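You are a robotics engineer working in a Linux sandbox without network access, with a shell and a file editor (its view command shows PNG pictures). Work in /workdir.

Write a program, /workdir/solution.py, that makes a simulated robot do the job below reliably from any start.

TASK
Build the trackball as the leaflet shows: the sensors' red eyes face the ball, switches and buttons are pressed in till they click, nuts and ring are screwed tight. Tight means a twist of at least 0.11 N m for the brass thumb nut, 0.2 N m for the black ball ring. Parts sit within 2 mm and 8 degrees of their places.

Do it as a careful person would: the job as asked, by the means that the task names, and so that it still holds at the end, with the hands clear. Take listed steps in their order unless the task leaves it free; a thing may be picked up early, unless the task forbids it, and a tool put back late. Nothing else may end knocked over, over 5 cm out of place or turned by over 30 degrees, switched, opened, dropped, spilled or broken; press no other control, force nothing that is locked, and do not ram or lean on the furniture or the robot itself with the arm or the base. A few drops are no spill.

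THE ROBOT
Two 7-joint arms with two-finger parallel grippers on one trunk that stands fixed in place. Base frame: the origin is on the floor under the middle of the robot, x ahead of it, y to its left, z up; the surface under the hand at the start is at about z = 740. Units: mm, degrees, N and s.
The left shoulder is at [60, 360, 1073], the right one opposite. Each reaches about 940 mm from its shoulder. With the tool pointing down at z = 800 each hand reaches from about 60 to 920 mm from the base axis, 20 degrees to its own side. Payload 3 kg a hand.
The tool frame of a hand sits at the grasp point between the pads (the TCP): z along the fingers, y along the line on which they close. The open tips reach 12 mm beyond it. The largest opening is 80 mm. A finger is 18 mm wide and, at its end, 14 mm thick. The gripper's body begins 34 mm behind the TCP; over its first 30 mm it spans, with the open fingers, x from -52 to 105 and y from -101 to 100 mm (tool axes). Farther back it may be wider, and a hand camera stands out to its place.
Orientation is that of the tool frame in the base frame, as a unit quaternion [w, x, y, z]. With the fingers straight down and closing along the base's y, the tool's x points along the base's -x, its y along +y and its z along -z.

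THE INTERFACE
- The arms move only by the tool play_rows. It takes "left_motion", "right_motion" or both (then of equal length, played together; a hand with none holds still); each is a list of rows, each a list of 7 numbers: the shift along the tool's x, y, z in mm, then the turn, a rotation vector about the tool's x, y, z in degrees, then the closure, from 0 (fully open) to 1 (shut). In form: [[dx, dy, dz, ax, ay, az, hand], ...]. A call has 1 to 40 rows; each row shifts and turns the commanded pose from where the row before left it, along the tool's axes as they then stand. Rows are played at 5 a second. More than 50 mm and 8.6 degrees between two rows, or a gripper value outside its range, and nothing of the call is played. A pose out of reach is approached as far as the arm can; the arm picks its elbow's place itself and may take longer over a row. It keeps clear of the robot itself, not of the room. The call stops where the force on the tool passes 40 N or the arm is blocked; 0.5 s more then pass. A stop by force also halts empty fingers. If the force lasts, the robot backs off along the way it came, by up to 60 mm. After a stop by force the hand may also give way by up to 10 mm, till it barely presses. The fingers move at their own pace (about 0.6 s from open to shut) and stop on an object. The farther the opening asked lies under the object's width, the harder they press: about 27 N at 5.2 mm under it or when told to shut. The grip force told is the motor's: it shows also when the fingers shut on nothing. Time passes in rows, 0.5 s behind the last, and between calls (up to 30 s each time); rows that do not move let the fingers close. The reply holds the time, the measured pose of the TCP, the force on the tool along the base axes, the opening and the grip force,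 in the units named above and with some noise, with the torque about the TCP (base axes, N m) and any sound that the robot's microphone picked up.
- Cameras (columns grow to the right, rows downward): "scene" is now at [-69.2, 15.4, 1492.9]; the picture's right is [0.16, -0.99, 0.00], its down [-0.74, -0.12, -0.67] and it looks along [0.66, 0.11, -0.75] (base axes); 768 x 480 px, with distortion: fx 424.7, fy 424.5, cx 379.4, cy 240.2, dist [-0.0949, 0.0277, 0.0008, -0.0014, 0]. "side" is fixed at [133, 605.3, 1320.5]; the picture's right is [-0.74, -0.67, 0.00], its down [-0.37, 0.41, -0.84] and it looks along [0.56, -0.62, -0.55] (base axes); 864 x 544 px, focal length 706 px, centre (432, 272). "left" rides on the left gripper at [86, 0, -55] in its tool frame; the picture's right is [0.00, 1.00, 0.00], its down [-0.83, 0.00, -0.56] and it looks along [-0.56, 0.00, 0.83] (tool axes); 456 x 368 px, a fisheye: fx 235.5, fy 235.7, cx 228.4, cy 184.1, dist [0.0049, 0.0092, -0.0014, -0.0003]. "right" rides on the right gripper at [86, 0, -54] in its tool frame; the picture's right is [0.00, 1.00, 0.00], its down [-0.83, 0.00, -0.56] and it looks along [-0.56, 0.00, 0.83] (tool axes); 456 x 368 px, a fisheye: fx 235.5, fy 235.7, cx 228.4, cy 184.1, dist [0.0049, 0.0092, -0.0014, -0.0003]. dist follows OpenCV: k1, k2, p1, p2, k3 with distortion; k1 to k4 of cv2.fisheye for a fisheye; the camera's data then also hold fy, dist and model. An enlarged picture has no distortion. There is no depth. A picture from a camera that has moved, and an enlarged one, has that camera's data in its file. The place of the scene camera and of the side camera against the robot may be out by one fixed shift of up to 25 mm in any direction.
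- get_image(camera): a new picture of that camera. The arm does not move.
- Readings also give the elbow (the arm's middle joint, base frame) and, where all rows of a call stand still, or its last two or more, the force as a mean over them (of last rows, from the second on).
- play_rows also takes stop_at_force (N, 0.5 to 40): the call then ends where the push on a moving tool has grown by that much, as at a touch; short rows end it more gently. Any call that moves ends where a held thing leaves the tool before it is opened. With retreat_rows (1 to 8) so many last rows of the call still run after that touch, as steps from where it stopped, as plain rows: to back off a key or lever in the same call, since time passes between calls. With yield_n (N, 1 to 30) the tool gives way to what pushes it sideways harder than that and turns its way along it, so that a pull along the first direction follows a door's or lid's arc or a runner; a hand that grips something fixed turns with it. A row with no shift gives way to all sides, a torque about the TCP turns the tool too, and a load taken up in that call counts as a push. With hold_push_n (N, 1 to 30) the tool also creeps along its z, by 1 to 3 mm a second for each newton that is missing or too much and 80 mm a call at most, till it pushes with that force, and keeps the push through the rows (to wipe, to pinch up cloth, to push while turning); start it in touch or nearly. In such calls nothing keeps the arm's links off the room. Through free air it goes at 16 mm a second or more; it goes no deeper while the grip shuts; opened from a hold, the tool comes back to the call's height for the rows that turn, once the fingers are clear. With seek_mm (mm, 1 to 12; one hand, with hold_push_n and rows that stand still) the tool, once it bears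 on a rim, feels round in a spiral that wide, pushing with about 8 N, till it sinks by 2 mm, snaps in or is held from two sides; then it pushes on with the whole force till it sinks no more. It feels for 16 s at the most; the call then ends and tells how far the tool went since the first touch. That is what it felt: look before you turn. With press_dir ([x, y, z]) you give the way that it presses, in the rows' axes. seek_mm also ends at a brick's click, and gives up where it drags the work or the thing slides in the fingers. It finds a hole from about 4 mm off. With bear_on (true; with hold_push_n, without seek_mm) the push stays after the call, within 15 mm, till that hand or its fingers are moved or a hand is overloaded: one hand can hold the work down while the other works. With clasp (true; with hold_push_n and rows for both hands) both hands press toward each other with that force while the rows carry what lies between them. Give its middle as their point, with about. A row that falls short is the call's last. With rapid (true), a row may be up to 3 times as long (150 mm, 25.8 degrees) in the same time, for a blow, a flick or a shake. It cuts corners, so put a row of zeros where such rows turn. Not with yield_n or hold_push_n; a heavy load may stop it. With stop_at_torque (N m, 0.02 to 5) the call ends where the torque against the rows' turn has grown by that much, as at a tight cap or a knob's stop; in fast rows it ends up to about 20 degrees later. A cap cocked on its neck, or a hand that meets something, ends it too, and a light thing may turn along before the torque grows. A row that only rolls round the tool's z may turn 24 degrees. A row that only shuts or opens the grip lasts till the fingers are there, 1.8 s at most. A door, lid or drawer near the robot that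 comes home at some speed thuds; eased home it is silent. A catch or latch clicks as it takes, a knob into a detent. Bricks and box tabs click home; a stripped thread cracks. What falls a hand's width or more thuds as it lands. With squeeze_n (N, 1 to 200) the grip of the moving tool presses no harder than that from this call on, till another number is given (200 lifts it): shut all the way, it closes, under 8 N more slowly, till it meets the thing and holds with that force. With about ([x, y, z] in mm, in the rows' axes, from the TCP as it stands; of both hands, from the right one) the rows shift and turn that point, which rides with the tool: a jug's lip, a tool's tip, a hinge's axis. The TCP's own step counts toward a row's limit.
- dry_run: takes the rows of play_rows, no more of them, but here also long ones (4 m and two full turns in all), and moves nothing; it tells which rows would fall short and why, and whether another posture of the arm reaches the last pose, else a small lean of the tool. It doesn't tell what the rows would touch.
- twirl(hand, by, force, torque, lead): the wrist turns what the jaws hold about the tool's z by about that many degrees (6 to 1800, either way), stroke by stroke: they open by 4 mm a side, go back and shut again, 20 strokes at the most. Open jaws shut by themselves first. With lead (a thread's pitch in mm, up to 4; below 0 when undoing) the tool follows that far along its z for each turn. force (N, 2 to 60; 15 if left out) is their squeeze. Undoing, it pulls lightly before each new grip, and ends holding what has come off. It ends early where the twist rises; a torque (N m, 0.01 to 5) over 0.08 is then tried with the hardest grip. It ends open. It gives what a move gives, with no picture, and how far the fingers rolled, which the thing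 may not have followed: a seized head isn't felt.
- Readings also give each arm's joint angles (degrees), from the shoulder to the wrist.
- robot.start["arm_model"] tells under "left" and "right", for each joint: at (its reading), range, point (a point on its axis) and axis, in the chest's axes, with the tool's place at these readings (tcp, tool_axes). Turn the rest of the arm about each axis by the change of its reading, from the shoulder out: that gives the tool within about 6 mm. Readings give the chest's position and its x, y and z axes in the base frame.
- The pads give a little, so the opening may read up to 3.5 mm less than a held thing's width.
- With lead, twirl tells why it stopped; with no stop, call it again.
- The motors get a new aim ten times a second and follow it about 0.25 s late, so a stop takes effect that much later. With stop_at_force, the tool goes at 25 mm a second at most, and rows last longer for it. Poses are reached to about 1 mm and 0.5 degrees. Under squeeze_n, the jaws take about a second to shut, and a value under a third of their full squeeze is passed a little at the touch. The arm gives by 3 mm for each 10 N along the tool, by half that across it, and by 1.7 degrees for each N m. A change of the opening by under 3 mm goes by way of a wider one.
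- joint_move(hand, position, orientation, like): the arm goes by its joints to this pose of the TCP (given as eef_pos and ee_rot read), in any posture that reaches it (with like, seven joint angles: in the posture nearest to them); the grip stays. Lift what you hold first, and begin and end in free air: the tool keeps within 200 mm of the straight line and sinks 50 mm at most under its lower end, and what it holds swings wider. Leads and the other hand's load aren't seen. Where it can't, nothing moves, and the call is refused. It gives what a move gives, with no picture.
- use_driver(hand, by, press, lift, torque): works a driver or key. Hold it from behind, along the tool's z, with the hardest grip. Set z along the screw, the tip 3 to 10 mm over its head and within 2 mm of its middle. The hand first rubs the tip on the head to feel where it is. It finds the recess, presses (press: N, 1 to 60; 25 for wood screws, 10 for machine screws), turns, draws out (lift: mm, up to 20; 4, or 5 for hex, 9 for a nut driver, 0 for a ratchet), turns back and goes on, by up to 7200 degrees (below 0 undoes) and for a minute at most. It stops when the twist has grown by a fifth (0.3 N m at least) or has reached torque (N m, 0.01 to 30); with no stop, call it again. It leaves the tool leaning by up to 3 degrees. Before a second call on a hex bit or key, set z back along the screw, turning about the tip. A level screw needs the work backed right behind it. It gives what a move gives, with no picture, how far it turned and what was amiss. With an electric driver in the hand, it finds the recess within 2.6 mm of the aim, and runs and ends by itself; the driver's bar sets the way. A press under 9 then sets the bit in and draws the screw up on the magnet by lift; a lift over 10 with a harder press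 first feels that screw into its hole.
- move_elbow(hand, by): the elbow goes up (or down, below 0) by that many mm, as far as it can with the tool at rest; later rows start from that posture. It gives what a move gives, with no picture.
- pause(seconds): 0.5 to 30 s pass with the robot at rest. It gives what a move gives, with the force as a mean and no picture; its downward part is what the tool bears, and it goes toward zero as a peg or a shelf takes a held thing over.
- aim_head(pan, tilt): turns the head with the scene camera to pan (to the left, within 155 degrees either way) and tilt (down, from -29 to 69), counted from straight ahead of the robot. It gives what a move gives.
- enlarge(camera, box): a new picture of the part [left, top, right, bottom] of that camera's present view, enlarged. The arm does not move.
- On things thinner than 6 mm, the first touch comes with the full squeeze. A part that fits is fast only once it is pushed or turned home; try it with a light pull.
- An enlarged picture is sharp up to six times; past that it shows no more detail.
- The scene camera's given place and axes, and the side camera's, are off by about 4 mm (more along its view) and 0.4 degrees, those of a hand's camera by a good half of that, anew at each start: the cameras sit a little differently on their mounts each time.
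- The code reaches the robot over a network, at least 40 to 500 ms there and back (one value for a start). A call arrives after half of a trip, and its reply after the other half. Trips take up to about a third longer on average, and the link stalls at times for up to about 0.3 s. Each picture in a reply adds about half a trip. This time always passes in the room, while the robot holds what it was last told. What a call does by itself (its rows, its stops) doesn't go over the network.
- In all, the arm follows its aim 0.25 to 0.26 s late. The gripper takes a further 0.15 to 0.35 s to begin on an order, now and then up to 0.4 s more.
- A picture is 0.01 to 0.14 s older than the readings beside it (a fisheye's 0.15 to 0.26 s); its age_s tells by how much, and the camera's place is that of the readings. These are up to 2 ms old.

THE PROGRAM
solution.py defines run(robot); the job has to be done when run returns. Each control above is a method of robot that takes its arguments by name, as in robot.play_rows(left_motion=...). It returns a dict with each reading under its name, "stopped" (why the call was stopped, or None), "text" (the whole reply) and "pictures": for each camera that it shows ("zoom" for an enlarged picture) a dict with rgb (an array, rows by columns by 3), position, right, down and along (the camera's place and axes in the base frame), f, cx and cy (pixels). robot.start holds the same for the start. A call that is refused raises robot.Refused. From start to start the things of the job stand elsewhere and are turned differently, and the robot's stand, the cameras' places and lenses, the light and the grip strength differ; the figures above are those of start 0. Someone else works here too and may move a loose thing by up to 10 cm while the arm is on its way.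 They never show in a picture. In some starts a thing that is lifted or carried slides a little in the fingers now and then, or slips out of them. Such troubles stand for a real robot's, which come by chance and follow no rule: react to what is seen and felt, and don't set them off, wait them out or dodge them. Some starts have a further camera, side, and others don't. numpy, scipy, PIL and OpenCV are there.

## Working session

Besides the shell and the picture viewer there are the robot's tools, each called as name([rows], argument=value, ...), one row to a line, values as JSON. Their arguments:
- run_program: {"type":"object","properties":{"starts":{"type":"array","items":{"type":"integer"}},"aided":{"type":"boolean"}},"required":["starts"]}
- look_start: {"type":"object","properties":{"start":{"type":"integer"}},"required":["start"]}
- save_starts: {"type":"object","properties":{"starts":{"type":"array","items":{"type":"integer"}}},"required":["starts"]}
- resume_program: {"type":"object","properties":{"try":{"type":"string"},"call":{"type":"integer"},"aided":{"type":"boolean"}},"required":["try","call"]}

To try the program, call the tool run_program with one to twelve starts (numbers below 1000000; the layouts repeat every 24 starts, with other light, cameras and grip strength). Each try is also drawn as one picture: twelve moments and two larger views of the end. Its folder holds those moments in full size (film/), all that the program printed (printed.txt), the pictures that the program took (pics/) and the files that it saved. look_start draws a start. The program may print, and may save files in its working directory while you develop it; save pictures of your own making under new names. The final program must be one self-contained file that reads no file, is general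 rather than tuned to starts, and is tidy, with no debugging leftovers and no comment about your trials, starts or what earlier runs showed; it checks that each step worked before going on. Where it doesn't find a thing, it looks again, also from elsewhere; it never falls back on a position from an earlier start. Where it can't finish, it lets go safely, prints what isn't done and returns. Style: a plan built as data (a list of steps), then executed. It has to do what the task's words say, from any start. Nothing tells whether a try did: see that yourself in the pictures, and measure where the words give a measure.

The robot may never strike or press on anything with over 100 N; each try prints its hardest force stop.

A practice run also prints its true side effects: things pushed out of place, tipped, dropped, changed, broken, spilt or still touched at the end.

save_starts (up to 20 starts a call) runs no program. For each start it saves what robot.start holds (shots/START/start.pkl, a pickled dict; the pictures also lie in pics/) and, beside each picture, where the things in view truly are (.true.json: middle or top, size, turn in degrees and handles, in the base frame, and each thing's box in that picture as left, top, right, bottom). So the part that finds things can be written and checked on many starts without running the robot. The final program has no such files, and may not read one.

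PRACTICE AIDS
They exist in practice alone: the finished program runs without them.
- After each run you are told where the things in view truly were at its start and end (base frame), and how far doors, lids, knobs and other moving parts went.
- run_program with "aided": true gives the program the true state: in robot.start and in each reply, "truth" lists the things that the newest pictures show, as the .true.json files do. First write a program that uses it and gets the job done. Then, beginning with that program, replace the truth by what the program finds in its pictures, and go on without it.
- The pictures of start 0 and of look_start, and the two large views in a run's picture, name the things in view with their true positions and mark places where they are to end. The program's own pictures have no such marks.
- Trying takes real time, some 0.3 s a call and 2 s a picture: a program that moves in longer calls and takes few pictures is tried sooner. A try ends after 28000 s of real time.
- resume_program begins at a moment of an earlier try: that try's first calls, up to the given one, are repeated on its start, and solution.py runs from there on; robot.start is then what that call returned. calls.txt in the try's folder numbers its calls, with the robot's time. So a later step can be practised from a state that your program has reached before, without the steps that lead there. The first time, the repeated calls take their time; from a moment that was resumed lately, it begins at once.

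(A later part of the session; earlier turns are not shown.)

```bash
cd /workdir/dev; cat src/f_planner.py src/h_plan.py src/z_dev.py src/z_drop.txt; cat mkp.sh mkd.sh mkdrop.sh ed.py tr.sh
```

```text
# ---------------------------------------------------------------- choosing grips and paths

BODY_POINTS = HAND_BODY.skin(8)


@lru_cache(maxsize=None)
def finger_points(opening, inner=None):
    return gripper(opening, inner).skin(2.5)


def raised(pose, level):
    return shift(z=max(level - pose[2, 3], 0)) @ pose


@dataclass
class Grasp:
    hand: Hand
    pose: np.ndarray
    width: float
    opening: float
    direct: bool    # whether the part can go straight to its seat in it
    cost: float


class Planner:
    def __init__(self, bench, hands):
        self.bench, self.hands = bench, hands

    def route(self, hand, goal):
        """Waypoints to a goal: up, across as low as is safe, and down."""
        level = hand.aim[2, 3]
        if self.bench.chassis is not None:
            points = [BODY_POINTS, *(finger_points(round(width)) for width in (hand.width, hand.opening))]
            if hand.load:
                points.append(moved(hand.hold, hand.load.kind.shape.skin(6)))
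            across = np.array([hand.aim, *hand.path(hand.aim, goal, 12)])
            level = max(across[:, 2, 3] - self.bench.relief().room(across, np.vstack(points), 10)) + 10
        return [raised(hand.aim, level), raised(goal, level), goal]

    def viewpoint(self, hand, point, height, bearing, subject=None):
        """A free pose from which the camera sees a point, as nearly as may be from a bearing, or None."""
        relief, back = self.bench.relief(subject), unit(np.cross(point - hand.shoulder, Z))
        poses = np.array([shift(*point) @ turn(back, lean) @ spin @ shift(z=height) @ DOWN
                          for lean in (-16, -8, 0, 8, 16, 24, 32, 40) for spin in spins(10)])
        sights = (poses @ hand.mount)[:, :3, 3] - point
        lines = point + np.linspace(0.12, 0.6, 12)[:, None, None] * sights
        cost = (angle(sights, (turn(Z, bearing) @ turn(Y, 32))[:3, 2]) + 1.2 * tool_tilt(poses)
                + 2 * (relief.under(lines) - lines[..., 2]).max(0).clip(0, 15))
        room = np.minimum(relief.room(poses, BODY_POINTS, 10), relief.room(poses, finger_points(60), 10))
        usable = hand.reaches(poses) & (room > 5)
        return poses[usable][cost[usable].argmin()] if usable.any() else None

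    def seating(self, hand, step, hold, width):
        """The best tool pose for bringing a held part to its seat, or None."""
        chassis, relief = self.bench.level_chassis(), self.bench.relief(step)
        poses = np.array([step.kind.nearest(chassis @ step.seat, chassis @ spin @ DOWN @ hold) @ inv(hold)
                          for spin in spins(15)])
        poses[:, 2, 3] += step.short
        fingers = finger_points(round(width + step.slack), round(width))
        usable = (hand.reaches(poses) & (tool_tilt(poses) < 20) & (relief.room(poses, BODY_POINTS, 5) > 3)
                  & (relief.room(poses, fingers, 0) > -1.5))
        cost = sum(-relief.room(poses, fingers, margin).clip(max=1) for margin in (0, 2, 4))
        cost += 0.01 * abs(hand.winding(poses) - (hand.WINDING if step.thread else hand.winding(hand.aim)))
        return poses[usable][cost[usable].argmin()] if usable.any() else None

    def grasps(self, thing, step):
        """The ways to pick a thing up, the best first: to fit it at once, else to set it down better than it lies."""
        relief, found = self.bench.relief(thing), []
        for grip in thing.kind.grips:
            for flip in spins(180):
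                straight = inv(grip.pose @ flip @ shift(z=-grip.depth))
                direct = [hand for hand in self.hands if step and thing.kind is step.kind and grip.fitting
                          and self.seating(hand, step, straight, grip.width) is not None]
                for lean in range(-grip.lean, grip.lean + 1, 6):
                    found += self.leaning_grasps(thing, relief, grip, flip, lean, [] if lean else direct)
        return sorted(found, key=lambda grasp: grasp.cost)

    def leaning_grasps(self, thing, relief, grip, flip, lean, direct):
        """For each hand the best grasp with this grip and lean, if there is one."""
        kind, depth = thing.kind, 3 if lean else grip.depth
        grips = thing.pose @ np.array(spins(15) if kind.is_round else kind.same) @ grip.pose @ flip @ turn(Y, lean)
        grips = grips[(tool_tilt(grips) < 53) & (abs(grips[:, 2, 1]) < (0.3 if lean else 0.6))]
        if not len(grips):
            return
        poses = grips @ shift(z=-depth)
        body = relief.room(poses, BODY_POINTS, 4) - 3.5
        cost = grip.cost + 0.3 * tool_tilt(poses) - 0.3 * (relief.room(poses, BODY_POINTS, 14) - 8).clip(-40, 0)
        options = []
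        for slack, charge in ((16, 0), (10, 5), (6, 15)):
            opening = min(round(grip.width + slack), 80)
            fingers = finger_points(opening, round(grip.width) - 1)
            rise = -np.minimum(body, relief.room(poses, fingers, 1) - 0.9).clip(max=0)
            tight = sum(6 * (relief.room(poses, fingers, margin) + rise < 0) for margin in (2, 4, 6))
            options += [(total, shift(z=up) @ pose, up, opening)
                        for total, pose, up in zip(cost + charge + tight + 2 * rise, poses, rise) if up < 10]
        for hand in self.hands:
            for total, pose, up, opening in sorted(options, key=lambda option: option[0] + self.effort(hand, option[1])):
                x, _, z = (0, 0, depth) - up * pose[2, :3]
                if hand.reaches(pose) and abs(x) < 7.2 and z < 9.6 and abs(x) + z < 15.5:
                    fits = hand in direct and up < 1.2
                    detour = 0 if fits else self.detour(thing, inv(pose) @ thing.pose, grip.width)
                    total += detour + self.effort(hand, pose) + 12 * max(abs(x) + z - 11.5, 0)
                    yield Grasp(hand, pose, grip.width, opening, fits, total)
                    break

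    def pinches(self, thing):
        """Makeshift grasps of a thing that is hemmed in: from any side on which the tips get past its widest place."""
        relief, found = self.bench.relief(thing), []
        skin = thing.kind.shape.skin(1.5) @ thing.pose[:3, :3].T
        attitudes = [tilt @ spin @ DOWN for tilt in tilts(15, 30) for spin in spins(15)]
        for attitude, along in product(attitudes, range(-20, 21, 4)):
            local = skin @ attitude[:3, :3]
            between = local[abs(local[:, 0] - along) < 9]
            if abs(attitude[2, 1]) > 0.27 or abs(along) > 0.6 * np.ptp(local[:, 0]) or not len(between):
                continue
            a, b = (between[side * between[:, 1] > max(side * between[:, 1]) - 0.3] for side in (1, -1))
            width, skew = a[:, 1].max() - b[:, 1].min(), angle(a.mean(0) - b.mean(0), Y)
            if not 7 < width < 70 or skew > 32:
                continue
            for slack, bite in ((9, 7.5), (9, 3.5), (4, 6.5), (4, 3.5)):
                depth, opening = max(a[:, 2].min(), b[:, 2].min()) + bite - 11.6, round(width + slack)
                pose = shift(*thing.place) @ attitude @ shift(along, a[:, 1].max() - width / 2, depth)
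                if (relief.room(pose, finger_points(opening, round(width) - 3), 1) > 0.5
                        and relief.room(pose, BODY_POINTS, 3) > 2):
                    cost = (0.3 * tool_tilt(pose) + abs(along) + skew - 3 * bite - 2 * slack
                            + self.detour(thing, inv(pose) @ thing.pose, width))
                    found += [Grasp(hand, pose, width, opening, False, cost + self.effort(hand, pose))
                              for hand in self.hands if hand.reaches(pose)]
                    break
        return sorted(found, key=lambda grasp: grasp.cost)

    @staticmethod
    def effort(hand, pose):
        return 0.02 * abs(hand.winding(pose) - hand.winding(hand.aim)) + 0.01 * norm((pose - hand.aim)[:3, 3])

    def detour(self, thing, hold, width):
        """What it costs to set a thing down on the way, by how far from upright it is left."""
        rest = self.rest(thing.kind, hold, width)
        if rest is None:
            return 1000
        tilt = thing.kind.tilt(rest @ hold)
        return 100 + 0.3 * tool_tilt(rest) + (3 * tilt if tilt < 20 else 100 + tilt)

    @staticmethod
    def rest(kind, hold, width):
        """The tool pose that sets a held part down on the origin, as upright as the hand's bulk allows, or None."""
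        fingers = gripper(width + 12).points
        for up in kind.rests:
            if kind.is_round and up is Y:
                up = unit(-hold[2, :3] * (1, 1, 0) + 1e-6 * Y)
            pointing = (DOWN @ hold)[:3, :3] @ up
            for left in (0, 4, 8, 12):
                pose = turn(unit(np.cross(pointing, Z)), max(angle(pointing, Z) - left, 0)) @ DOWN
                pose = shift(*-(pose @ hold)[:2, 3], -moved(pose @ hold, kind.shape.points)[:, 2].min()) @ pose
                if (tool_tilt(pose) < 53 and moved(pose, fingers)[:, 2].min() > 0.6
                        and moved(pose, HAND_BODY.points)[:, 2].min() > 3.5):
                    return pose
        return None

    def places(self, hand):
        """Tool poses that set the load down on a free, flat spot that both hands reach, the best first."""
        kind, relief = hand.load.kind, self.bench.relief()
        rest = self.rest(kind, hand.hold, hand.width)
        if rest is None:
            return []
        spots = moved(self.bench.board, grid((-150, -118, 0), (175, 250, 0), 25))
        spots[:, 2] = relief.under(spots)
        for other in self.hands:
            spots = spots[(norm((spots - other.shoulder)[:, :2], axis=1) < 775) & other.covers(spots, 25)]
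        crowding = sum((relief.under(spots, int(kind.radius + margin)) - spots[:, 2]).clip(0, 25) for margin in (20, 45))
        charge = crowding + 0.04 * norm(spots - hand.aim[:3, 3], axis=1)
        best = [i for i in np.argsort(charge) if spots[i, 2] < TABLE_HEIGHT + MAT_THICKNESS + 1][:20]
        poses = np.array([shift(*spots[i]) @ spin @ rest for i in best for spin in spins(15)])
        cost = np.repeat(charge[best], 24) + [self.effort(hand, pose) for pose in poses]
        outward = np.sum((poses[:, :2, 3] - hand.shoulder[:2]) * poses[:, :2, 2], 1) / 25
        cost += outward.clip(0) - 0.3 * (relief.room(poses, BODY_POINTS, 14) - 3).clip(-40, 0)
        footprint, ground = moved(poses @ hand.hold, kind.shape.points), np.repeat(spots[best, 2], 24)[:, None]
        flat = (relief.under(footprint, 6) < ground + 0.5).all(1) & (relief.under(footprint) > ground - 0.5).all(1)
        usable = (flat & hand.reaches(poses) & (relief.room(poses, BODY_POINTS, 6) > 3)
                  & (relief.room(poses, finger_points(round(hand.width + 12)), 4) > 0))
        return list(poses[usable][np.argsort(cost[usable])])


# ---------------------------------------------------------------- the plan

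NUT_THREAD = Thread(strokes=14, depth=11, rate=22.5, squeeze=15, snug=0.06, tight=0.13, beyond=30, limit=0.25,
                    push=5, lift=0)
RING_THREAD = Thread(strokes=8, depth=10.5, rate=12, squeeze=200, snug=0.1, tight=0.36, beyond=12, limit=0.42,
                     push=12, lift=20)

PLAN = [
    Step("find the chassis and the parts", "survey"),
    *(Step(f"roller {n}", "fit", ROLLER, round_ball(bearing, 20.5) @ shift(z=9.6) @ ON_ITS_SIDE, entry=8.8)
      for n, bearing in enumerate((0, 120, 240), 1)),
    *(Step(f"sensor {n}", "fit", SENSOR, round_ball(bearing, 36.9) @ shift(z=10.1) @ turn(Z, -90), entry=8.8, proud=3.4)
      for n, bearing in enumerate((60, -60), 1)),
    Step("scroll wheel", "fit", WHEEL, shift(-34, 0, 16.6) @ ON_ITS_SIDE, entry=17.6, slack=8),
    *(Step(f"switch {n}", "fit", SWITCH, shift(*place, 8.4) @ turn(Z, 90), entry=5.8, short=1, clicks=True)
      for n, place in enumerate(SOCKETS, 1)),
    Step("look over the inside", "inspect"),
    Step("cover", "fit", COVER, shift(z=25.6), entry=9.5, slack=12),
    *(Step(f"thumb nut {n}", "fit", NUT, shift(*place, 34.5), entry=7.3, short=4.3, slack=8, thread=NUT_THREAD)
      for n, place in enumerate(STUDS, 1)),
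    Step("ball", "fit", BALL, shift(26, 0, 27), entry=12, short=9.5, slack=9),
    Step("ball ring", "fit", RING, shift(26, 0, 30.5), entry=5, short=1.8, proud=1.1, slack=5, thread=RING_THREAD),
    *(Step(f"button {n}", "fit", BUTTON, shift(*place, 27.3), entry=7, short=1.2, slack=8, clicks=True)
      for n, place in enumerate(SOCKETS, 1)),
    Step("look over the trackball", "inspect"),
]


def run(robot):
    left = Assembler(robot).carry_out(PLAN)
    print("Not done: " + ", ".join(step.name for step in left) if left else "The trackball is built.")


# ================= development hook (not part of the final program)
import pickle, time, traceback, functools, sys
np.set_printoptions(precision=2, suppress=True, linewidth=220)
TRACE, REC, ECHO = [], [None], [False]
def vec(T): return np.r_[T[:3, 3], rotation_vector(T)]
def note(*a):
    r = REC[0]; line = f"[{len(r.log) - 1} t{r.time:.0f}] " + " ".join(str(x) for x in a); TRACE.append(line)
    if ECHO[0]: sys.stdout.write(line + "\n")
def strip(r):
    r = dict(r); r['pictures'] = {k: {a: (b if a != 'rgb' else b.shape) for a, b in v.items()} for k, v in r.get('pictures', {}).items()}; return r
class Recorder:
    def __init__(s, robot):
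        s.robot, s.start, s.Refused, s.time = robot, robot.start, robot.Refused, 0; s.log = [('start', {}, strip(robot.start))]
    def __getattr__(s, name):
        def call(**k):
            try: r = getattr(s.robot, name)(**k)
            except s.Refused as e:
                s.log.append((name, k, str(e))); note('REFUSED', name, e); raise
            s.log.append((name, k, strip(r))); s.time = r.get('time', s.time)
            side = 'left' if 'left_motion' in k else 'right'
            extra = ' | '.join(x for x in r['text'].split('\n') if not x.startswith(('left_', 'right_', 'chest', 'head', 'time', 'truth', 'left joints', 'right joints', 'stops so far')))
            opts = {a: b for a, b in k.items() if 'motion' not in a}
            if name == 'play_rows' and (extra or set(opts) - {'squeeze_n'}):
                note('    ', side[0], opts, r[side + '_eef_pos'], 'F', r[side + '_force'], 'Tz', r[side + '_torque'][2], 'w', r[side + '_width'],
                     extra.replace("the commanded pose now lies on the row's line, as far along as the tool got", '').replace(' on the tool changed by as much as was asked;', '')[:230])
            if name == 'move_elbow': note('    elbow', k, r[k['hand'] + '_elbow'], extra[:100])
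            if name == 'dry_run' and 'short' in r['text']: note('    dry', r['text'][:150])
            return r
        return call
def spy(owner, name, after):
    old = owner[name] if isinstance(owner, dict) else getattr(owner, name)
    @functools.wraps(old)
    def new(*a, **k):
        r = old(*a, **k); after(r, *a, **k); return r
    if isinstance(owner, dict): owner[name] = new
    else: setattr(owner, name, new)
LASTFIT = [None]
def _keep(r, views, shape, *a, **k): LASTFIT[0] = r; RECENT.append(r); del RECENT[:-26]; FITS.append((len(REC[0].log) - 1, sys._getframe(2).f_code.co_name, r.pose, r.quality)) if sys._getframe(2).f_code.co_name not in ('<lambda>', 'guess') else None
FITS, RECENT = [], []
G = globals()
spy(G, 'refine', _keep)
spy(G, 'recognise', lambda r, v, kind, *a: note('  recognise', kind.name, len(v), 'q%.2f' % r.quality, r.pose[:3, 3], 'tilt %.0f' % kind.tilt(r.pose)))
spy(Bench, 'take_stock', lambda r, b, m: note('stock', r, *([vec(b.chassis), [(t.kind.name, *t.place[:2].round().astype(int).tolist(), round(float(t.score), 2)) for t in b.loose]] if r else [])))
spy(Assembler, 'choose_grasp', lambda g, *a: note('  grasp', None if g is None else f'{g.hand.side} c{g.cost:.0f} {g.pose[:3, 3]} tilt{tool_tilt(g.pose):.0f} wind{g.hand.winding(g.pose):.0f} w{g.width:.0f} op{g.opening} direct {g.direct}'))
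spy(Assembler, 'sight_load', lambda r, a, h, *x: note('  load', r, 'q%.2f' % min(RECENT[::-1], key=lambda f: abs(f.pose - h.pose @ h.hold).max()).quality, h.hold[:3, 3], 'w', h.width, 'tilt %.1f' % h.load.kind.tilt(h.pose @ h.hold)))
spy(Assembler, 'sight_chassis', lambda r, a, *x, **k: note('  chassis q%.2f' % LASTFIT[0].quality, LASTFIT[0].total, vec(a.bench.chassis)))
spy(Assembler, 'line_up', lambda r, a, h, *x, **k: note('  goal', r[:3, 3], 'tilt %.1f' % tool_tilt(r), 'off', (h.pose - r)[:3, 3]))
spy(Assembler, 'sits_well', lambda r, a, step, v: note('  sits', step.name, r, 'q%.2f' % LASTFIT[0].quality, LASTFIT[0].total, vec(inv(a.bench.chassis) @ LASTFIT[0].pose @ inv(step.kind.nearest(a.bench.chassis @ step.seat, LASTFIT[0].pose)) @ a.bench.chassis @ shift(*step.seat[:3, 3])) - np.r_[step.seat[:3, 3], 0, 0, 0]))
spy(Assembler, 'drive', lambda r, a, h, g: note('  swivel %s %.0f tilt %.0f bend %.0f' % (h.side, h.swivel(), tool_tilt(g), h.posture(g)[1])) if h.swivel() > 90 else None)
spy(Hand, 'roll', lambda r, h, d, *x, **k: note('  rolled %.0f wind %.0f' % (d, h.winding(h.pose))) if k else None)
spy(Assembler, 'put_down', lambda r, a, h: note('  put down', a.bench.loose[-1].place))
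def _before(name):
    old = getattr(Assembler, name)
    def new(self, step):
        note('==', name, step.name); return old(self, step)
    setattr(Assembler, name, new)
for _n in ('fit', 'inspect', 'recover'): _before(_n)
_print = print
def print(*a):
    note('!!', *a); _print(f't{REC[0].time:.0f}', *a)
_run = run
def run(robot):
    REC[0] = Recorder(robot)
    try: _run(REC[0])
    except Exception:
        note(traceback.format_exc()); _print(traceback.format_exc()[-900:])
    finally:
        if not ECHO[0]:
            open('trace.txt', 'w').write('\n'.join(TRACE) + '\n'); pickle.dump((REC[0].log, FITS), open('log.pkl', 'wb'))

# ---- practice only: let parts fall in transit, and fill in from the truth what a survey misses
CHANCE = dict(roller=.3, wheel=.5, sensor=.3, switch=.3, cover=.3, nut=.25, ball=.3, ring=.35, button=.3)
FILL = False
SEED = 1
DROPPED = set()
_insert = Assembler.insert
def _drop(self, hand, step):
    rng = np.random.default_rng([int(abs(hand.robot.start['left_eef_pos'][0]) * 10), PLAN.index(step), SEED])
    if step not in DROPPED and rng.random() < CHANCE[step.kind.name]:
        DROPPED.add(step)
        seating = self.planner.seating(hand, step, hand.hold, hand.width)
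        self.make_room(hand)
        goals = self.planner.route(hand, shift(z=step.entry + 34) @ seating @ shift(y=2.5 * hand.hold[1, 3]))
        speed = rng.choice([40, 16])
        poses = [p for a, b in zip([hand.aim, *goals], goals) for p in hand.path(a, b, speed)]
        k = int(rng.integers(len(poses))); poses = (poses + poses[-1:] * 3)[:k + 3]; rows = hand.rows(poses)
        for r in rows[k:]: r[6] = float(1 - (hand.width + 8) / 80)
        hand.play(rows, poses[-1]); hand.set_fingers(0); hand.robot.pause(seconds=2)
        note('DROP', step.kind.name, 'speed', speed, 'row', k, 'at', (poses[k] @ hand.hold)[:3, 3])
        if not step.kind.colour: hand.look(np.array([*poses[k][:2, 3], 750]), 150)
        raise Setback('injected drop')
    DROPPED.add(step)
    return _insert(self, hand, step)
Assembler.insert = _drop
def _fill(r, b, m):
    if not r: return
    T = {}
    for name, k, rep in [e for e in REC[0].log if e[0] == 'enlarge'][-8:]:
        for t in rep.get('truth', []): T[t['name'], tuple(round(c / 4) for c in t['centre'])] = t
    for kind in KINDS:
        seats = [b.seat(s)[:3, 3] for s in b.seated if s.kind is kind]
        true = [t for t in T.values() if t['name'].split()[-1] == kind.name and t['centre'][0] < 920 and (kind is not BALL or 'yellow' in t['name'])
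                and all(norm((t['centre'] - s)[:2]) > 5 for s in seats)]
        near = lambda th, t: norm((th.place - t['centre'])[:2]) < 13
        for t in true:
            if not any(near(th, t) for th in b.loose if th.kind is kind):
                note('MISS', kind.name, t['centre'], 'tilt', t['tilt'])
                wrong = [th for th in b.loose if th.kind is kind and not any(near(th, u) for u in true)]
                if FILL:
                    if wrong: b.loose.remove(wrong[-1])
                    b.loose.append(Thing(kind, shift(*t['centre']) @ shift(z=11 * (kind is COVER)) @ kind.attitudes[0], 0.6))
            elif any(s.kind is kind for s in DROPPED if s not in b.seated): note('seen', kind.name, t['centre'], 'tilt', t['tilt'])
spy(Bench, 'take_stock', _fill)
#!/bin/bash
# builds dev/prog.py from dev/src/*.py
cat /workdir/dev/src/[a-y]_*.py > /workdir/dev/prog.py
#!/bin/bash
# dev build: program + hook -> solution.py
bash /workdir/dev/mkp.sh; cat /workdir/dev/prog.py /workdir/dev/src/z_dev.py > /workdir/solution.py; cd /workdir; python3 -c "import solution"
#!/bin/bash
bash /workdir/dev/mkp.sh; cat /workdir/dev/prog.py /workdir/dev/src/z_dev.py /workdir/dev/src/z_drop.txt > /workdir/solution.py; cd /workdir; python3 -c "import solution"
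import glob
def _find(a):
    hits=[f for f in sorted(glob.glob('/workdir/dev/src/*.py')) if a in open(f).read()]
    assert len(hits)==1,(a,hits); s=open(hits[0]).read(); assert s.count(a)==1,(a,s.count(a)); return hits[0],s
def sub(a,b):
    f,s=_find(a); open(f,'w').write(s.replace(a,b))
def between(a,z,b):
    "replaces from a up to (not including) z"
    f,s=_find(a); i=s.index(a); j=s.index(z,i+1) if z else len(s); open(f,'w').write(s[:i]+b+s[j:])
#!/bin/bash
# tr.sh run start from to
f=/workdir/runs/$1_start$2/trace.txt; [ -f $f ] || f=/workdir/runs/$1_start$2/printed.txt
sed -E "s/ ?(left|right) joints allow a turn about the tool's z of: \[[^]]*\]//; s/\| stops so far[^|]*//" $f | grep -vE '^t[0-9]' | grep -vE '\{\} \[.*w [0-9.]+ *$' | grep -vE "squeeze_n': 200\} \[.*w [0-9.]+ *$" | awk -v a=${3:-0} -v b=${4:-99999} '{n=substr($1,2)+0; if(n>=a&&n<=b)print}' | cut -c1-${5:-210}
```

```bash
cd /workdir/dev; cat src/g_assembler.py
```

```text
# ---------------------------------------------------------------- doing the steps

@dataclass(frozen=True)
class Thread:
    strokes: int      # at the most
    depth: float      # how far beyond the TCP the part's middle lies when it is home
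    rate: float       # degrees a row while running down
    squeeze: float
    snug: float       # the twist that marks the seat
    tight: float      # the twist that has to be felt at the end
    beyond: float     # degrees tried after that, in which the fingers may slip
    limit: float      # the twist that ends those
    push: float
    lift: float       # how high the fingers rise to go back


@dataclass(frozen=True, eq=False)
class Step:
    name: str
    action: str
    kind: Kind = None
    seat: np.ndarray = None    # the part's pose on the chassis
    entry: float = 0           # how far above that it can first touch
    short: float = 0           # how far above that it is let go, or begins to be screwed
    proud: float = 1.7         # how much higher still it may stop without having caught on a rim
    slack: float = 6           # how much the fingers open to let go
    clicks: bool = False
    thread: Thread = None


class Assembler:
    STANCES = [(640, 230, 1100), (540, 170, 1060), (660, 330, 1040)]
    TRIES = 6

    def __init__(self, robot):
        self.hands = [Hand(robot, side) for side in ("left", "right")]
        self.bench = Bench()
        self.planner = Planner(self.bench, self.hands)
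        self.done, self.setbacks, self.troubles = set(), Counter(), (Setback, robot.Refused)

    def carry_out(self, plan):
        """Does the first step that isn't done till none is left or one keeps failing. Returns those not done."""
        unsettled = False
        while True:
            step = next((step for step in plan if step not in self.done), None)
            if step is None or self.setbacks[step] >= self.TRIES:
                break
            try:
                if unsettled:
                    self.recover(step)
                    unsettled = False
                getattr(self, step.action)(step)
                self.done.add(step)
            except self.troubles as setback:
                print(f"{step.name}: {setback}")
                self.setbacks[step] += 1
                unsettled = True
        self.withdraw()
        return [step for step in plan if step not in self.done]

    def recover(self, step):
        for hand in self.hands:
            self.free(hand)
        if self.bench.chassis is not None:
            self.survey(step)

    def free(self, hand):
        """Empties a hand, setting down what it carries, and takes it off the work."""
        if hand.load and hand.width > 3:
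            hand.lift(30)
            self.put_down(hand)
            return
        if hand.load:
            self.bench.lose(hand.load.kind, (hand.pose @ hand.hold)[:3, 3])
            hand.load = hand.hold = None
        if hand.aim[2, 3] < self.bench.PLATE + 80:
            hand.let_go(4 * (hand.opening == 0))
            hand.lift(50)

    def withdraw(self):
        for hand in self.hands:
            try:
                self.free(hand)
                self.park(hand)
            except self.troubles as setback:
                print(f"clearing the {hand.side} hand: {setback}")

    # Getting about and looking

    def drive(self, hand, goal):
        hand.raise_elbow()
        hand.go(*self.planner.route(hand, goal), rest=2)
        hand.raise_elbow()

    def park(self, hand):
        if self.bench.chassis is not None and norm((hand.aim - hand.berth())[:3, 3]) > 10:
            self.drive(hand, hand.berth())

    def make_room(self, hand):
        for other in self.hands:
            if other is not hand:
                self.park(other)

    def travel(self, hand, goal):
        self.make_room(hand)
        self.drive(hand, goal)

    def can_get_to(self, hand, goal):
        self.make_room(hand)
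        return hand.can_follow(self.planner.route(hand, goal))

    def survey(self, step):
        """Looks over the whole table with both hands, from another stance each time that a step is tried."""
        x, y, z = self.STANCES[max(self.setbacks[step] - 1, 0) % len(self.STANCES)]
        for hand in sorted(self.hands, key=lambda hand: hand.aim[1, 3] * hand.sign):
            hand.opening = 70
            self.drive(hand, shift(x, y * hand.sign, z) @ turn(Y, 12) @ DOWN)
        mosaics = []
        for hand in self.hands:
            if not hand.calibrated:
                hand.calibrate()
            if not hand.calibrated:
                raise Setback(f"the {hand.side} camera does not see its fingers clearly")
            camera = (hand.pose @ hand.mount)[:3, 3]
            drop = camera[2] - TABLE_HEIGHT
            sights = [drop * np.array([ahead, aside, -1]) for ahead in (-0.15, 0.55) for aside in (0.37, -0.37)]
            mosaics.append(mosaic([hand.look(camera + sight, 0.46 * norm(sight)) for sight in sights]))
        if not self.bench.take_stock(mosaics):
            raise Setback("the board and the chassis are not both to be seen")
        for hand in self.hands:
            hand.bias = hand.sign * self.bench.chassis[1, 3]

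    def nearest_hand(self, point):
        """The hand on that side; in the middle, the one that is at work."""
        return min(self.hands, key=lambda hand: max(norm((point - hand.shoulder)[:2]), 740)
                   + 0.05 * norm(point - hand.aim[:3, 3]))

    def views(self, point, radius, subject):
        """Yields ever more close views of a point, each from another side."""
        hand, views = self.nearest_hand(point), []
        back = heading(hand.shoulder - point)
        first = 1 if hand.winding(hand.aim) > 45 * hand.sign else -1
        hand.opening = 60
        for side in (55 * first, -55 * first, 0):
            pose = self.planner.viewpoint(hand, point, max(85, 1.3 * radius), back + side, subject)
            if pose is None:
                return
            self.travel(hand, pose)
            views.append(hand.look(point, radius))
            yield views

    def locate(self, thing):
        """Measures a loose thing from near by, or gives it up if it isn't there."""
        bench, kind = self.bench, thing.kind
        for views in self.views(thing.place, kind.radius + 22, thing):
            if len(views) > 1:
                fit = recognise(views, kind, thing.place, 13, bench.scenery(thing))
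                if fit.quality > (0.78 if len(views) == 2 else 0.62):
                    known = [other.place for other in bench.loose if other.measured] + [
                        bench.seat(step)[:3, 3] for step in bench.seated if step.kind is kind]
                    if all(norm(place - fit.pose[:3, 3]) > 6 for place in known):
                        thing.pose, thing.score, thing.measured = kind.squared(fit.pose), 1, True
                        bench.adjust_board(views, thing)
                        return
                    break
                if fit.quality < 0.35:
                    break
        bench.dismiss(thing)

    def sight_chassis(self, views, rough, scenery=(), without=None):
        """Measures where the chassis is now; it slides at a light touch."""
        doubt, reaches = ((4, 4, 0.5, 0.2, 0.2, 3), (6, 4, 2, 1, 0.6, 0.6)) if rough else (
            (0.8, 0.8, 0.5, 0.15, 0.15, 0.5), (1.5, 1, 0.6, 0.6))
        fit = refine(views, self.bench.assembly(without), self.bench.level_chassis(), doubt, reaches, scenery)
        if fit.quality > 0.45 and fit.matched > 40:
            self.bench.chassis = fit.pose
        elif rough:
            raise Setback("the chassis is not where it was")

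    def sight_load(self, hand):
        """Measures how the load sits in the fingers, where it may have slid or swung. Tells whether it was seen."""
        kind, tool = hand.load.kind, hand.pose
        if hand.width < 3:
            raise Setback(f"the {kind.name} is no longer in the fingers")
        view = hand.look((tool @ hand.hold)[:3, 3], kind.radius + 15)

        def fit_from(slide, swung, reaches):
            pose = shift(z=-slide) @ tool @ about(6 * Z, turn(Y, swung)) @ hand.hold
            return refine([view], kind.shape, pose, (0.5, 0.3, 0.8, 0.8, 2.5, 1), reaches, (), tool[:3, :3], spacing=5)

        best = fit_from(0, 0, (1, 0.6, 0.6))
        if best.quality < 0.75:
            other = max((fit_from(slide, swung, (2, 1.5, 1, 0.6, 0.6)) for slide in (0, 2, 4, 7, 10)
                         for swung in (0, 10, -10, 22, -22)), key=lambda fit: fit.quality)
            best = other if other.quality > best.quality + 0.15 else best
        if best.quality > 0.45:
            hand.hold = inv(tool) @ best.pose
        return best.quality > 0.45

    # Handling loose parts

    def find(self, step):
        """The loose thing to take for a step, measured: whatever lies on the chassis, else the nearest right part.

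        Doubtful guesses are checked first, so that nothing lies in the way unknown.
        """
        bench, seat = self.bench, self.bench.seat(step)[:3, 3]
        while True:
            parts = [thing for thing in bench.loose if thing.kind is step.kind]
            if not parts:
                raise Setback(f"no loose {step.kind.name} is to be seen")
            strays = [thing for thing in bench.loose if bench.on_chassis(thing.place)]
            best = min(strays or parts, key=lambda thing: norm(thing.place - seat) + 200 * (thing in parts))
            doubtful = [thing for thing in parts if thing.score <= SURE]
            unmeasured = [thing for thing in (*strays, *doubtful, best) if not thing.measured]
            if not unmeasured:
                return best
            self.locate(unmeasured[0])

    def choose_grasp(self, thing, step):
        """The best way to pick a thing up, or None. Its neighbours are measured first if they are in the way."""
        grasps = self.planner.grasps(thing, step)
        if not grasps or grasps[0].cost > 25:
            unsure = [other for other in self.bench.neighbours(thing) if not other.measured]
            for other in unsure:
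                self.locate(other)
            grasps = self.planner.grasps(thing, step) if unsure else grasps
        feasible = lambda grasps: next((grasp for grasp in grasps[:25]
                                        if grasp.cost < 900 and self.can_get_to(grasp.hand, grasp.pose)), None)
        return feasible(grasps) or feasible(self.planner.pinches(thing))

    def pick(self, thing, grasp):
        """Takes a thing in the fingers. Tells whether it can be seen there."""
        hand, kind = grasp.hand, thing.kind
        hand.opening = grasp.opening
        self.travel(hand, shift(z=32) @ grasp.pose)
        fit = refine([hand.look(thing.place, kind.radius + 15)], kind.shape, thing.pose, (1.5, 1.5, 0.2, 0.5, 0.5, 2),
                     (3, 2, 1, 0.6), self.bench.scenery(thing))
        if fit.quality < 0.45 or norm(fit.pose[:3, 3] - thing.place) > 3:
            raise Setback(f"the {kind.name} is no longer where it was")
        goal = shift(*fit.pose[:3, 3] - thing.place) @ grasp.pose
        hand.go(shift(z=18) @ goal)
        if not hand.move(goal, step=2, stop_at_force=6):
            hand.settle(goal)
        if hand.pose[2, 3] > goal[2, 3] + 3:
            raise Setback(f"the hand met something {hand.pose[2, 3] - goal[2, 3]:.0f} mm above the {kind.name}")
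        hand.set_fingers(0)
        if hand.width < 3 or (grasp.direct and abs(hand.width + 1 - grasp.width) > 3):
            raise Setback(f"the fingers shut to {hand.width:.1f} mm on the {kind.name}")
        hold = inv(hand.pose) @ fit.pose
        hold[1, 3] = (inv(grasp.pose) @ thing.pose)[1, 3]
        if self.bench.on_chassis(thing.place):
            stop = hand.move(shift(z=8) @ hand.aim, step=1.5, stop_at_force=3.5)
            if stop and hand.width > 3:
                raise Setback(f"the {kind.name} sticks on the chassis")
        self.bench.loose.remove(thing)
        hand.load, hand.hold = thing, hold
        hand.lift(35, rest=2)
        return self.sight_load(hand)

    def put_down(self, hand):
        thing = hand.load
        place = next((pose for pose in self.planner.places(hand)[:25] if self.can_get_to(hand, pose)),
                     thing.pose @ inv(hand.hold))
        self.travel(hand, shift(z=14) @ place)
        hand.move(shift(z=-2) @ place, step=2, stop_at_force=4)
        thing.pose, thing.measured = hand.pose @ hand.hold, False
        self.bench.loose.append(thing)
        hand.let_go(12)
        hand.lift(45)

    def first_to_move(self, thing, step):
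        """The thing with its grasp or, if it is hemmed in, a neighbour. On the chassis a roller may have to come out."""
        bench = self.bench
        for other in (thing, *bench.neighbours(thing)):
            grasp = self.choose_grasp(other, step if other is thing else None) if other in bench.loose else None
            if grasp:
                return other, grasp
        rollers = [other for other in bench.seated if other.kind is ROLLER and not bench.fitted(COVER)]
        gap = lambda other: norm(bench.seat(other)[:3, 3] - thing.place)
        if rollers and min(map(gap, rollers)) < 30:
            self.reopen(min(rollers, key=gap))
        raise Setback(f"there is no room to grip the {thing.kind.name}")

    def reopen(self, step):
        self.bench.unseat(step)
        self.done.discard(step)

    def fetch(self, step):
        """Returns a hand that holds the step's part fit to go in, or None if the part lies in its seat already.

        A part that lies badly is turned by setting it down and taking it again.
        """
        for _ in range(7):
            thing = self.find(step)
            if thing.kind is step.kind and self.bench.fits(step, thing.pose, step.short * (step.kind is not BALL)):
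                self.bench.loose.remove(thing)
                return None
            thing, grasp = self.first_to_move(thing, step)
            hand = grasp.hand
            if self.pick(thing, grasp) and grasp.direct and self.planner.seating(
                    hand, step, hand.hold, hand.width) is not None:
                return hand
            self.put_down(hand)
        raise Setback(f"the {step.kind.name} can't be brought into a grip that fits")

    # Fitting

    def fit(self, step):
        """Brings a part to its seat, makes it fast and looks that it sits well."""
        hand = None
        if step not in self.bench.seated:
            hand = self.fetch(step)
            if hand:
                self.insert(hand, step)
            self.bench.seated[step] = step.seat
        if step.thread:
            hand = self.screw(hand or self.come_over(step), step)
        if hand:
            hand.let_go(step.slack)
            hand.lift(50, rest=2)
        if step.clicks and not (hand and hand.clicked):
            hand = self.press(hand or self.come_over(step), step)
        self.confirm(step, hand)

    def tool_at_seat(self, hand, step):
        part = step.kind.nearest(self.bench.seat(step), hand.pose @ hand.hold)
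        return part @ inv(hand.hold)

    def line_up(self, hand, step, rough):
        """Sees the held part and the chassis in one picture. Returns the tool pose that puts the part in its seat."""
        if not self.sight_load(hand) and rough:
            raise Setback(f"the {step.kind.name} has shifted in the fingers")
        view = hand.look(self.bench.seat(step)[:3, 3], 80 if rough else 60)
        self.sight_chassis([view], rough, [step.kind.shape.at(hand.pose @ hand.hold)])
        goal = self.tool_at_seat(hand, step)
        if tool_tilt(goal) > 22:
            raise Setback(f"the {step.kind.name} has swung in the fingers")
        return goal

    def insert(self, hand, step):
        """Lowers the load into its seat. The chassis is first sighted past the bulk of the load."""
        seating = self.planner.seating(hand, step, hand.hold, hand.width)
        self.travel(hand, shift(z=step.entry + 34) @ seating @ shift(y=2.5 * hand.hold[1, 3]))
        goal, hand.clicked = self.line_up(hand, step, rough=True), False
        hand.go(shift(z=hand.aim[2, 3] - goal[2, 3]) @ goal)
        gap = lambda: hand.pose[2, 3] - goal[2, 3] - step.short
        for spiral in (2, 3, 3.5):
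            hand.move(shift(z=step.entry + 5) @ goal, step=5, rest=2, stop_at_force=6)
            goal = self.line_up(hand, step, rough=False)
            hand.move(shift(z=step.entry + 2) @ goal, shift(z=step.short - 1.5) @ goal, step=2, stop_at_force=5)
            if gap() > step.proud and hand.width > 3:
                hand.move(hand.aim, rest=4, hold_push_n=8, seek_mm=spiral)
            if hand.width < 3:
                raise Setback(f"the {step.kind.name} is no longer in the fingers")
            if gap() < step.proud + 0.5:
                break
            print(f"{step.name}: it stopped {gap():.1f} mm short of its seat")
            hand.move(shift(z=step.entry + 3 - step.short - gap()) @ hand.aim, step=3)
        else:
            raise Setback(f"the {step.kind.name} does not go in")
        if step.clicks and not hand.clicked:
            hand.move(shift(z=-7) @ hand.aim, step=1.5, stop_at_force=12)
        self.bench.chassis = shift(*(hand.pose - goal)[:2, 3]) @ self.bench.chassis
        hand.load = hand.hold = None

    def come_over(self, step):
        """Brings an empty hand over a part that is in its seat."""
        point = self.bench.seat(step)[:3, 3]
        hand = self.nearest_hand(point)
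        for grip in step.kind.grips:
            pose = self.planner.seating(hand, step, inv(grip.pose @ shift(z=-grip.depth)), grip.width)
            if grip.fitting and pose is not None:
                hand.opening, hand.clicked = grip.width + step.slack, False
                self.travel(hand, shift(z=50) @ pose)
                self.sight_chassis([hand.look(point, 75)], rough=True)
                return hand
        raise Setback(f"the {step.kind.name} can't be reached in its seat")

    def press(self, hand, step):
        """Presses a part in with the tips of the shut fingers till it clicks, or shows that it is home."""
        top = self.bench.seat(step)[:3, 3] + (step.kind.shape.points[:, 2].max() + 12) * Z
        touching = shift(*top) @ turn(Z, tool_yaw(hand.aim)) @ DOWN
        hand.set_fingers(0)
        hand.go(shift(z=12) @ touching)
        for force in (10, 22):
            if not hand.clicked:
                hand.move(shift(z=-10) @ touching, step=2, stop_at_force=force)
        gap = hand.pose[2, 3] - top[2]
        hand.lift(50, rest=2)
        if not hand.clicked and gap > 0.8:
            self.bench.unseat(step)
            raise Setback(f"no click, and the {step.kind.name} stands {gap:.1f} mm high")
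        return hand

    def take_hold(self, hand, step):
        """Opens the fingers and winds the wrist back for a new stroke on a part that is on its thread."""
        thread, opening = step.thread, step.kind.grips[0].width + step.slack
        hand.set_fingers(opening)
        if thread.lift:
            hand.lift(thread.lift, rest=2)
            self.sight_chassis([hand.look(self.bench.seat(step)[:3, 3], 75)], rough=True)
        place = (*self.bench.seat(step)[:2, 3], self.bench.PLATE + step.seat[2, 3] + thread.depth)
        yaws = hand.middle_yaw(shift(*place)) + np.arange(hand.WINDING, 0, -5)
        poses = np.array([shift(*place) @ turn(Z, yaw) @ DOWN for yaw in yaws])
        goal = poses[np.argmax(self.bench.relief(step).room(poses, finger_points(round(opening)), 2).clip(max=0))]
        hand.roll(hand.winding(hand.aim) - hand.winding(goal))
        if hand.move(raised(goal, hand.aim[2, 3]), goal, step=5, stop_at_force=8) and hand.pose[2, 3] > place[2] + 2:
            raise Setback(f"the fingers met something above the {step.kind.name}")

    def stroke(self, hand, step, degrees, rate, squeeze, push, torque):
        """Grips a part and turns it, as far as the wrist allows at most. Tells whether the twist rose by the torque."""
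        hand.set_fingers(0, squeeze)
        if abs(hand.width + 1 - step.kind.grips[0].width) > 3:
            self.bench.unseat(step)
            raise Setback(f"the fingers shut to {hand.width:.1f} mm on the {step.kind.name}")
        degrees = min(degrees, hand.winding(hand.aim) + hand.WINDING)
        stop = hand.roll(degrees, rate, stop_at_torque=torque, hold_push_n=push)
        if stop and "torque" not in stop:
            raise Setback(f"the turning was stopped: {stop}")
        return bool(stop)

    def screw(self, hand, step):
        """Runs a part down its thread and, with a fresh grip so that the whole twist is felt, tightens it."""
        thread = step.thread
        for _ in range(thread.strokes):
            if hand.opening > 0 or hand.winding(hand.aim) < 0:
                self.take_hold(hand, step)
            if self.stroke(hand, step, 360, thread.rate, thread.squeeze, 4, thread.snug):
                self.take_hold(hand, step)
                if self.stroke(hand, step, 50, 3, 200, thread.push, thread.tight):
                    self.stroke(hand, step, thread.beyond, 3, 200, thread.push, thread.limit)
                    return hand
        self.bench.unseat(step)
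        raise Setback(f"the twist on the {step.kind.name} does not reach {thread.tight} N m")

    def sits_well(self, step, views):
        bench = self.bench
        fit = refine(views, step.kind.shape, bench.seat(step), (1.5, 1.5, 1.5, 3, 3, 3), (3, 2, 1, 0.6, 0.6),
                     [bench.assembly(step).at(bench.chassis)], spacing=5)
        return fit.quality > 0.55 and bench.fits(step, fit.pose)

    def confirm(self, step, hand):
        """Looks at a fitted part from where the hand is and, in doubt, from other sides."""
        point, radius = self.bench.seat(step)[:3, 3], step.kind.radius + 40
        looks = self.views(point, radius, step)
        for views in chain([[hand.look(point, radius)]] if hand else [], looks):
            self.sight_chassis(views, rough=True)
            if self.sits_well(step, views):
                return
        self.reopen(step)
        raise Setback(f"the {step.kind.name} does not sit in its place")

    def inspect(self, _):
        """Looks over the parts that are in view and takes up again the steps whose part is out of place."""
        covered = any(step.kind is COVER for step in self.bench.seated)
        doubtful = [step for step in self.bench.seated if not covered or step.seat[2, 3] > 20]
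        for views in self.views(self.bench.chassis[:3, 3] + 15 * Z, 90, None):
            self.sight_chassis(views[-1:], rough=True)
            doubtful = [step for step in doubtful if not self.sits_well(step, views[-1:])]
            if not doubtful:
                return
        for step in doubtful:
            self.confirm(step, None)
```

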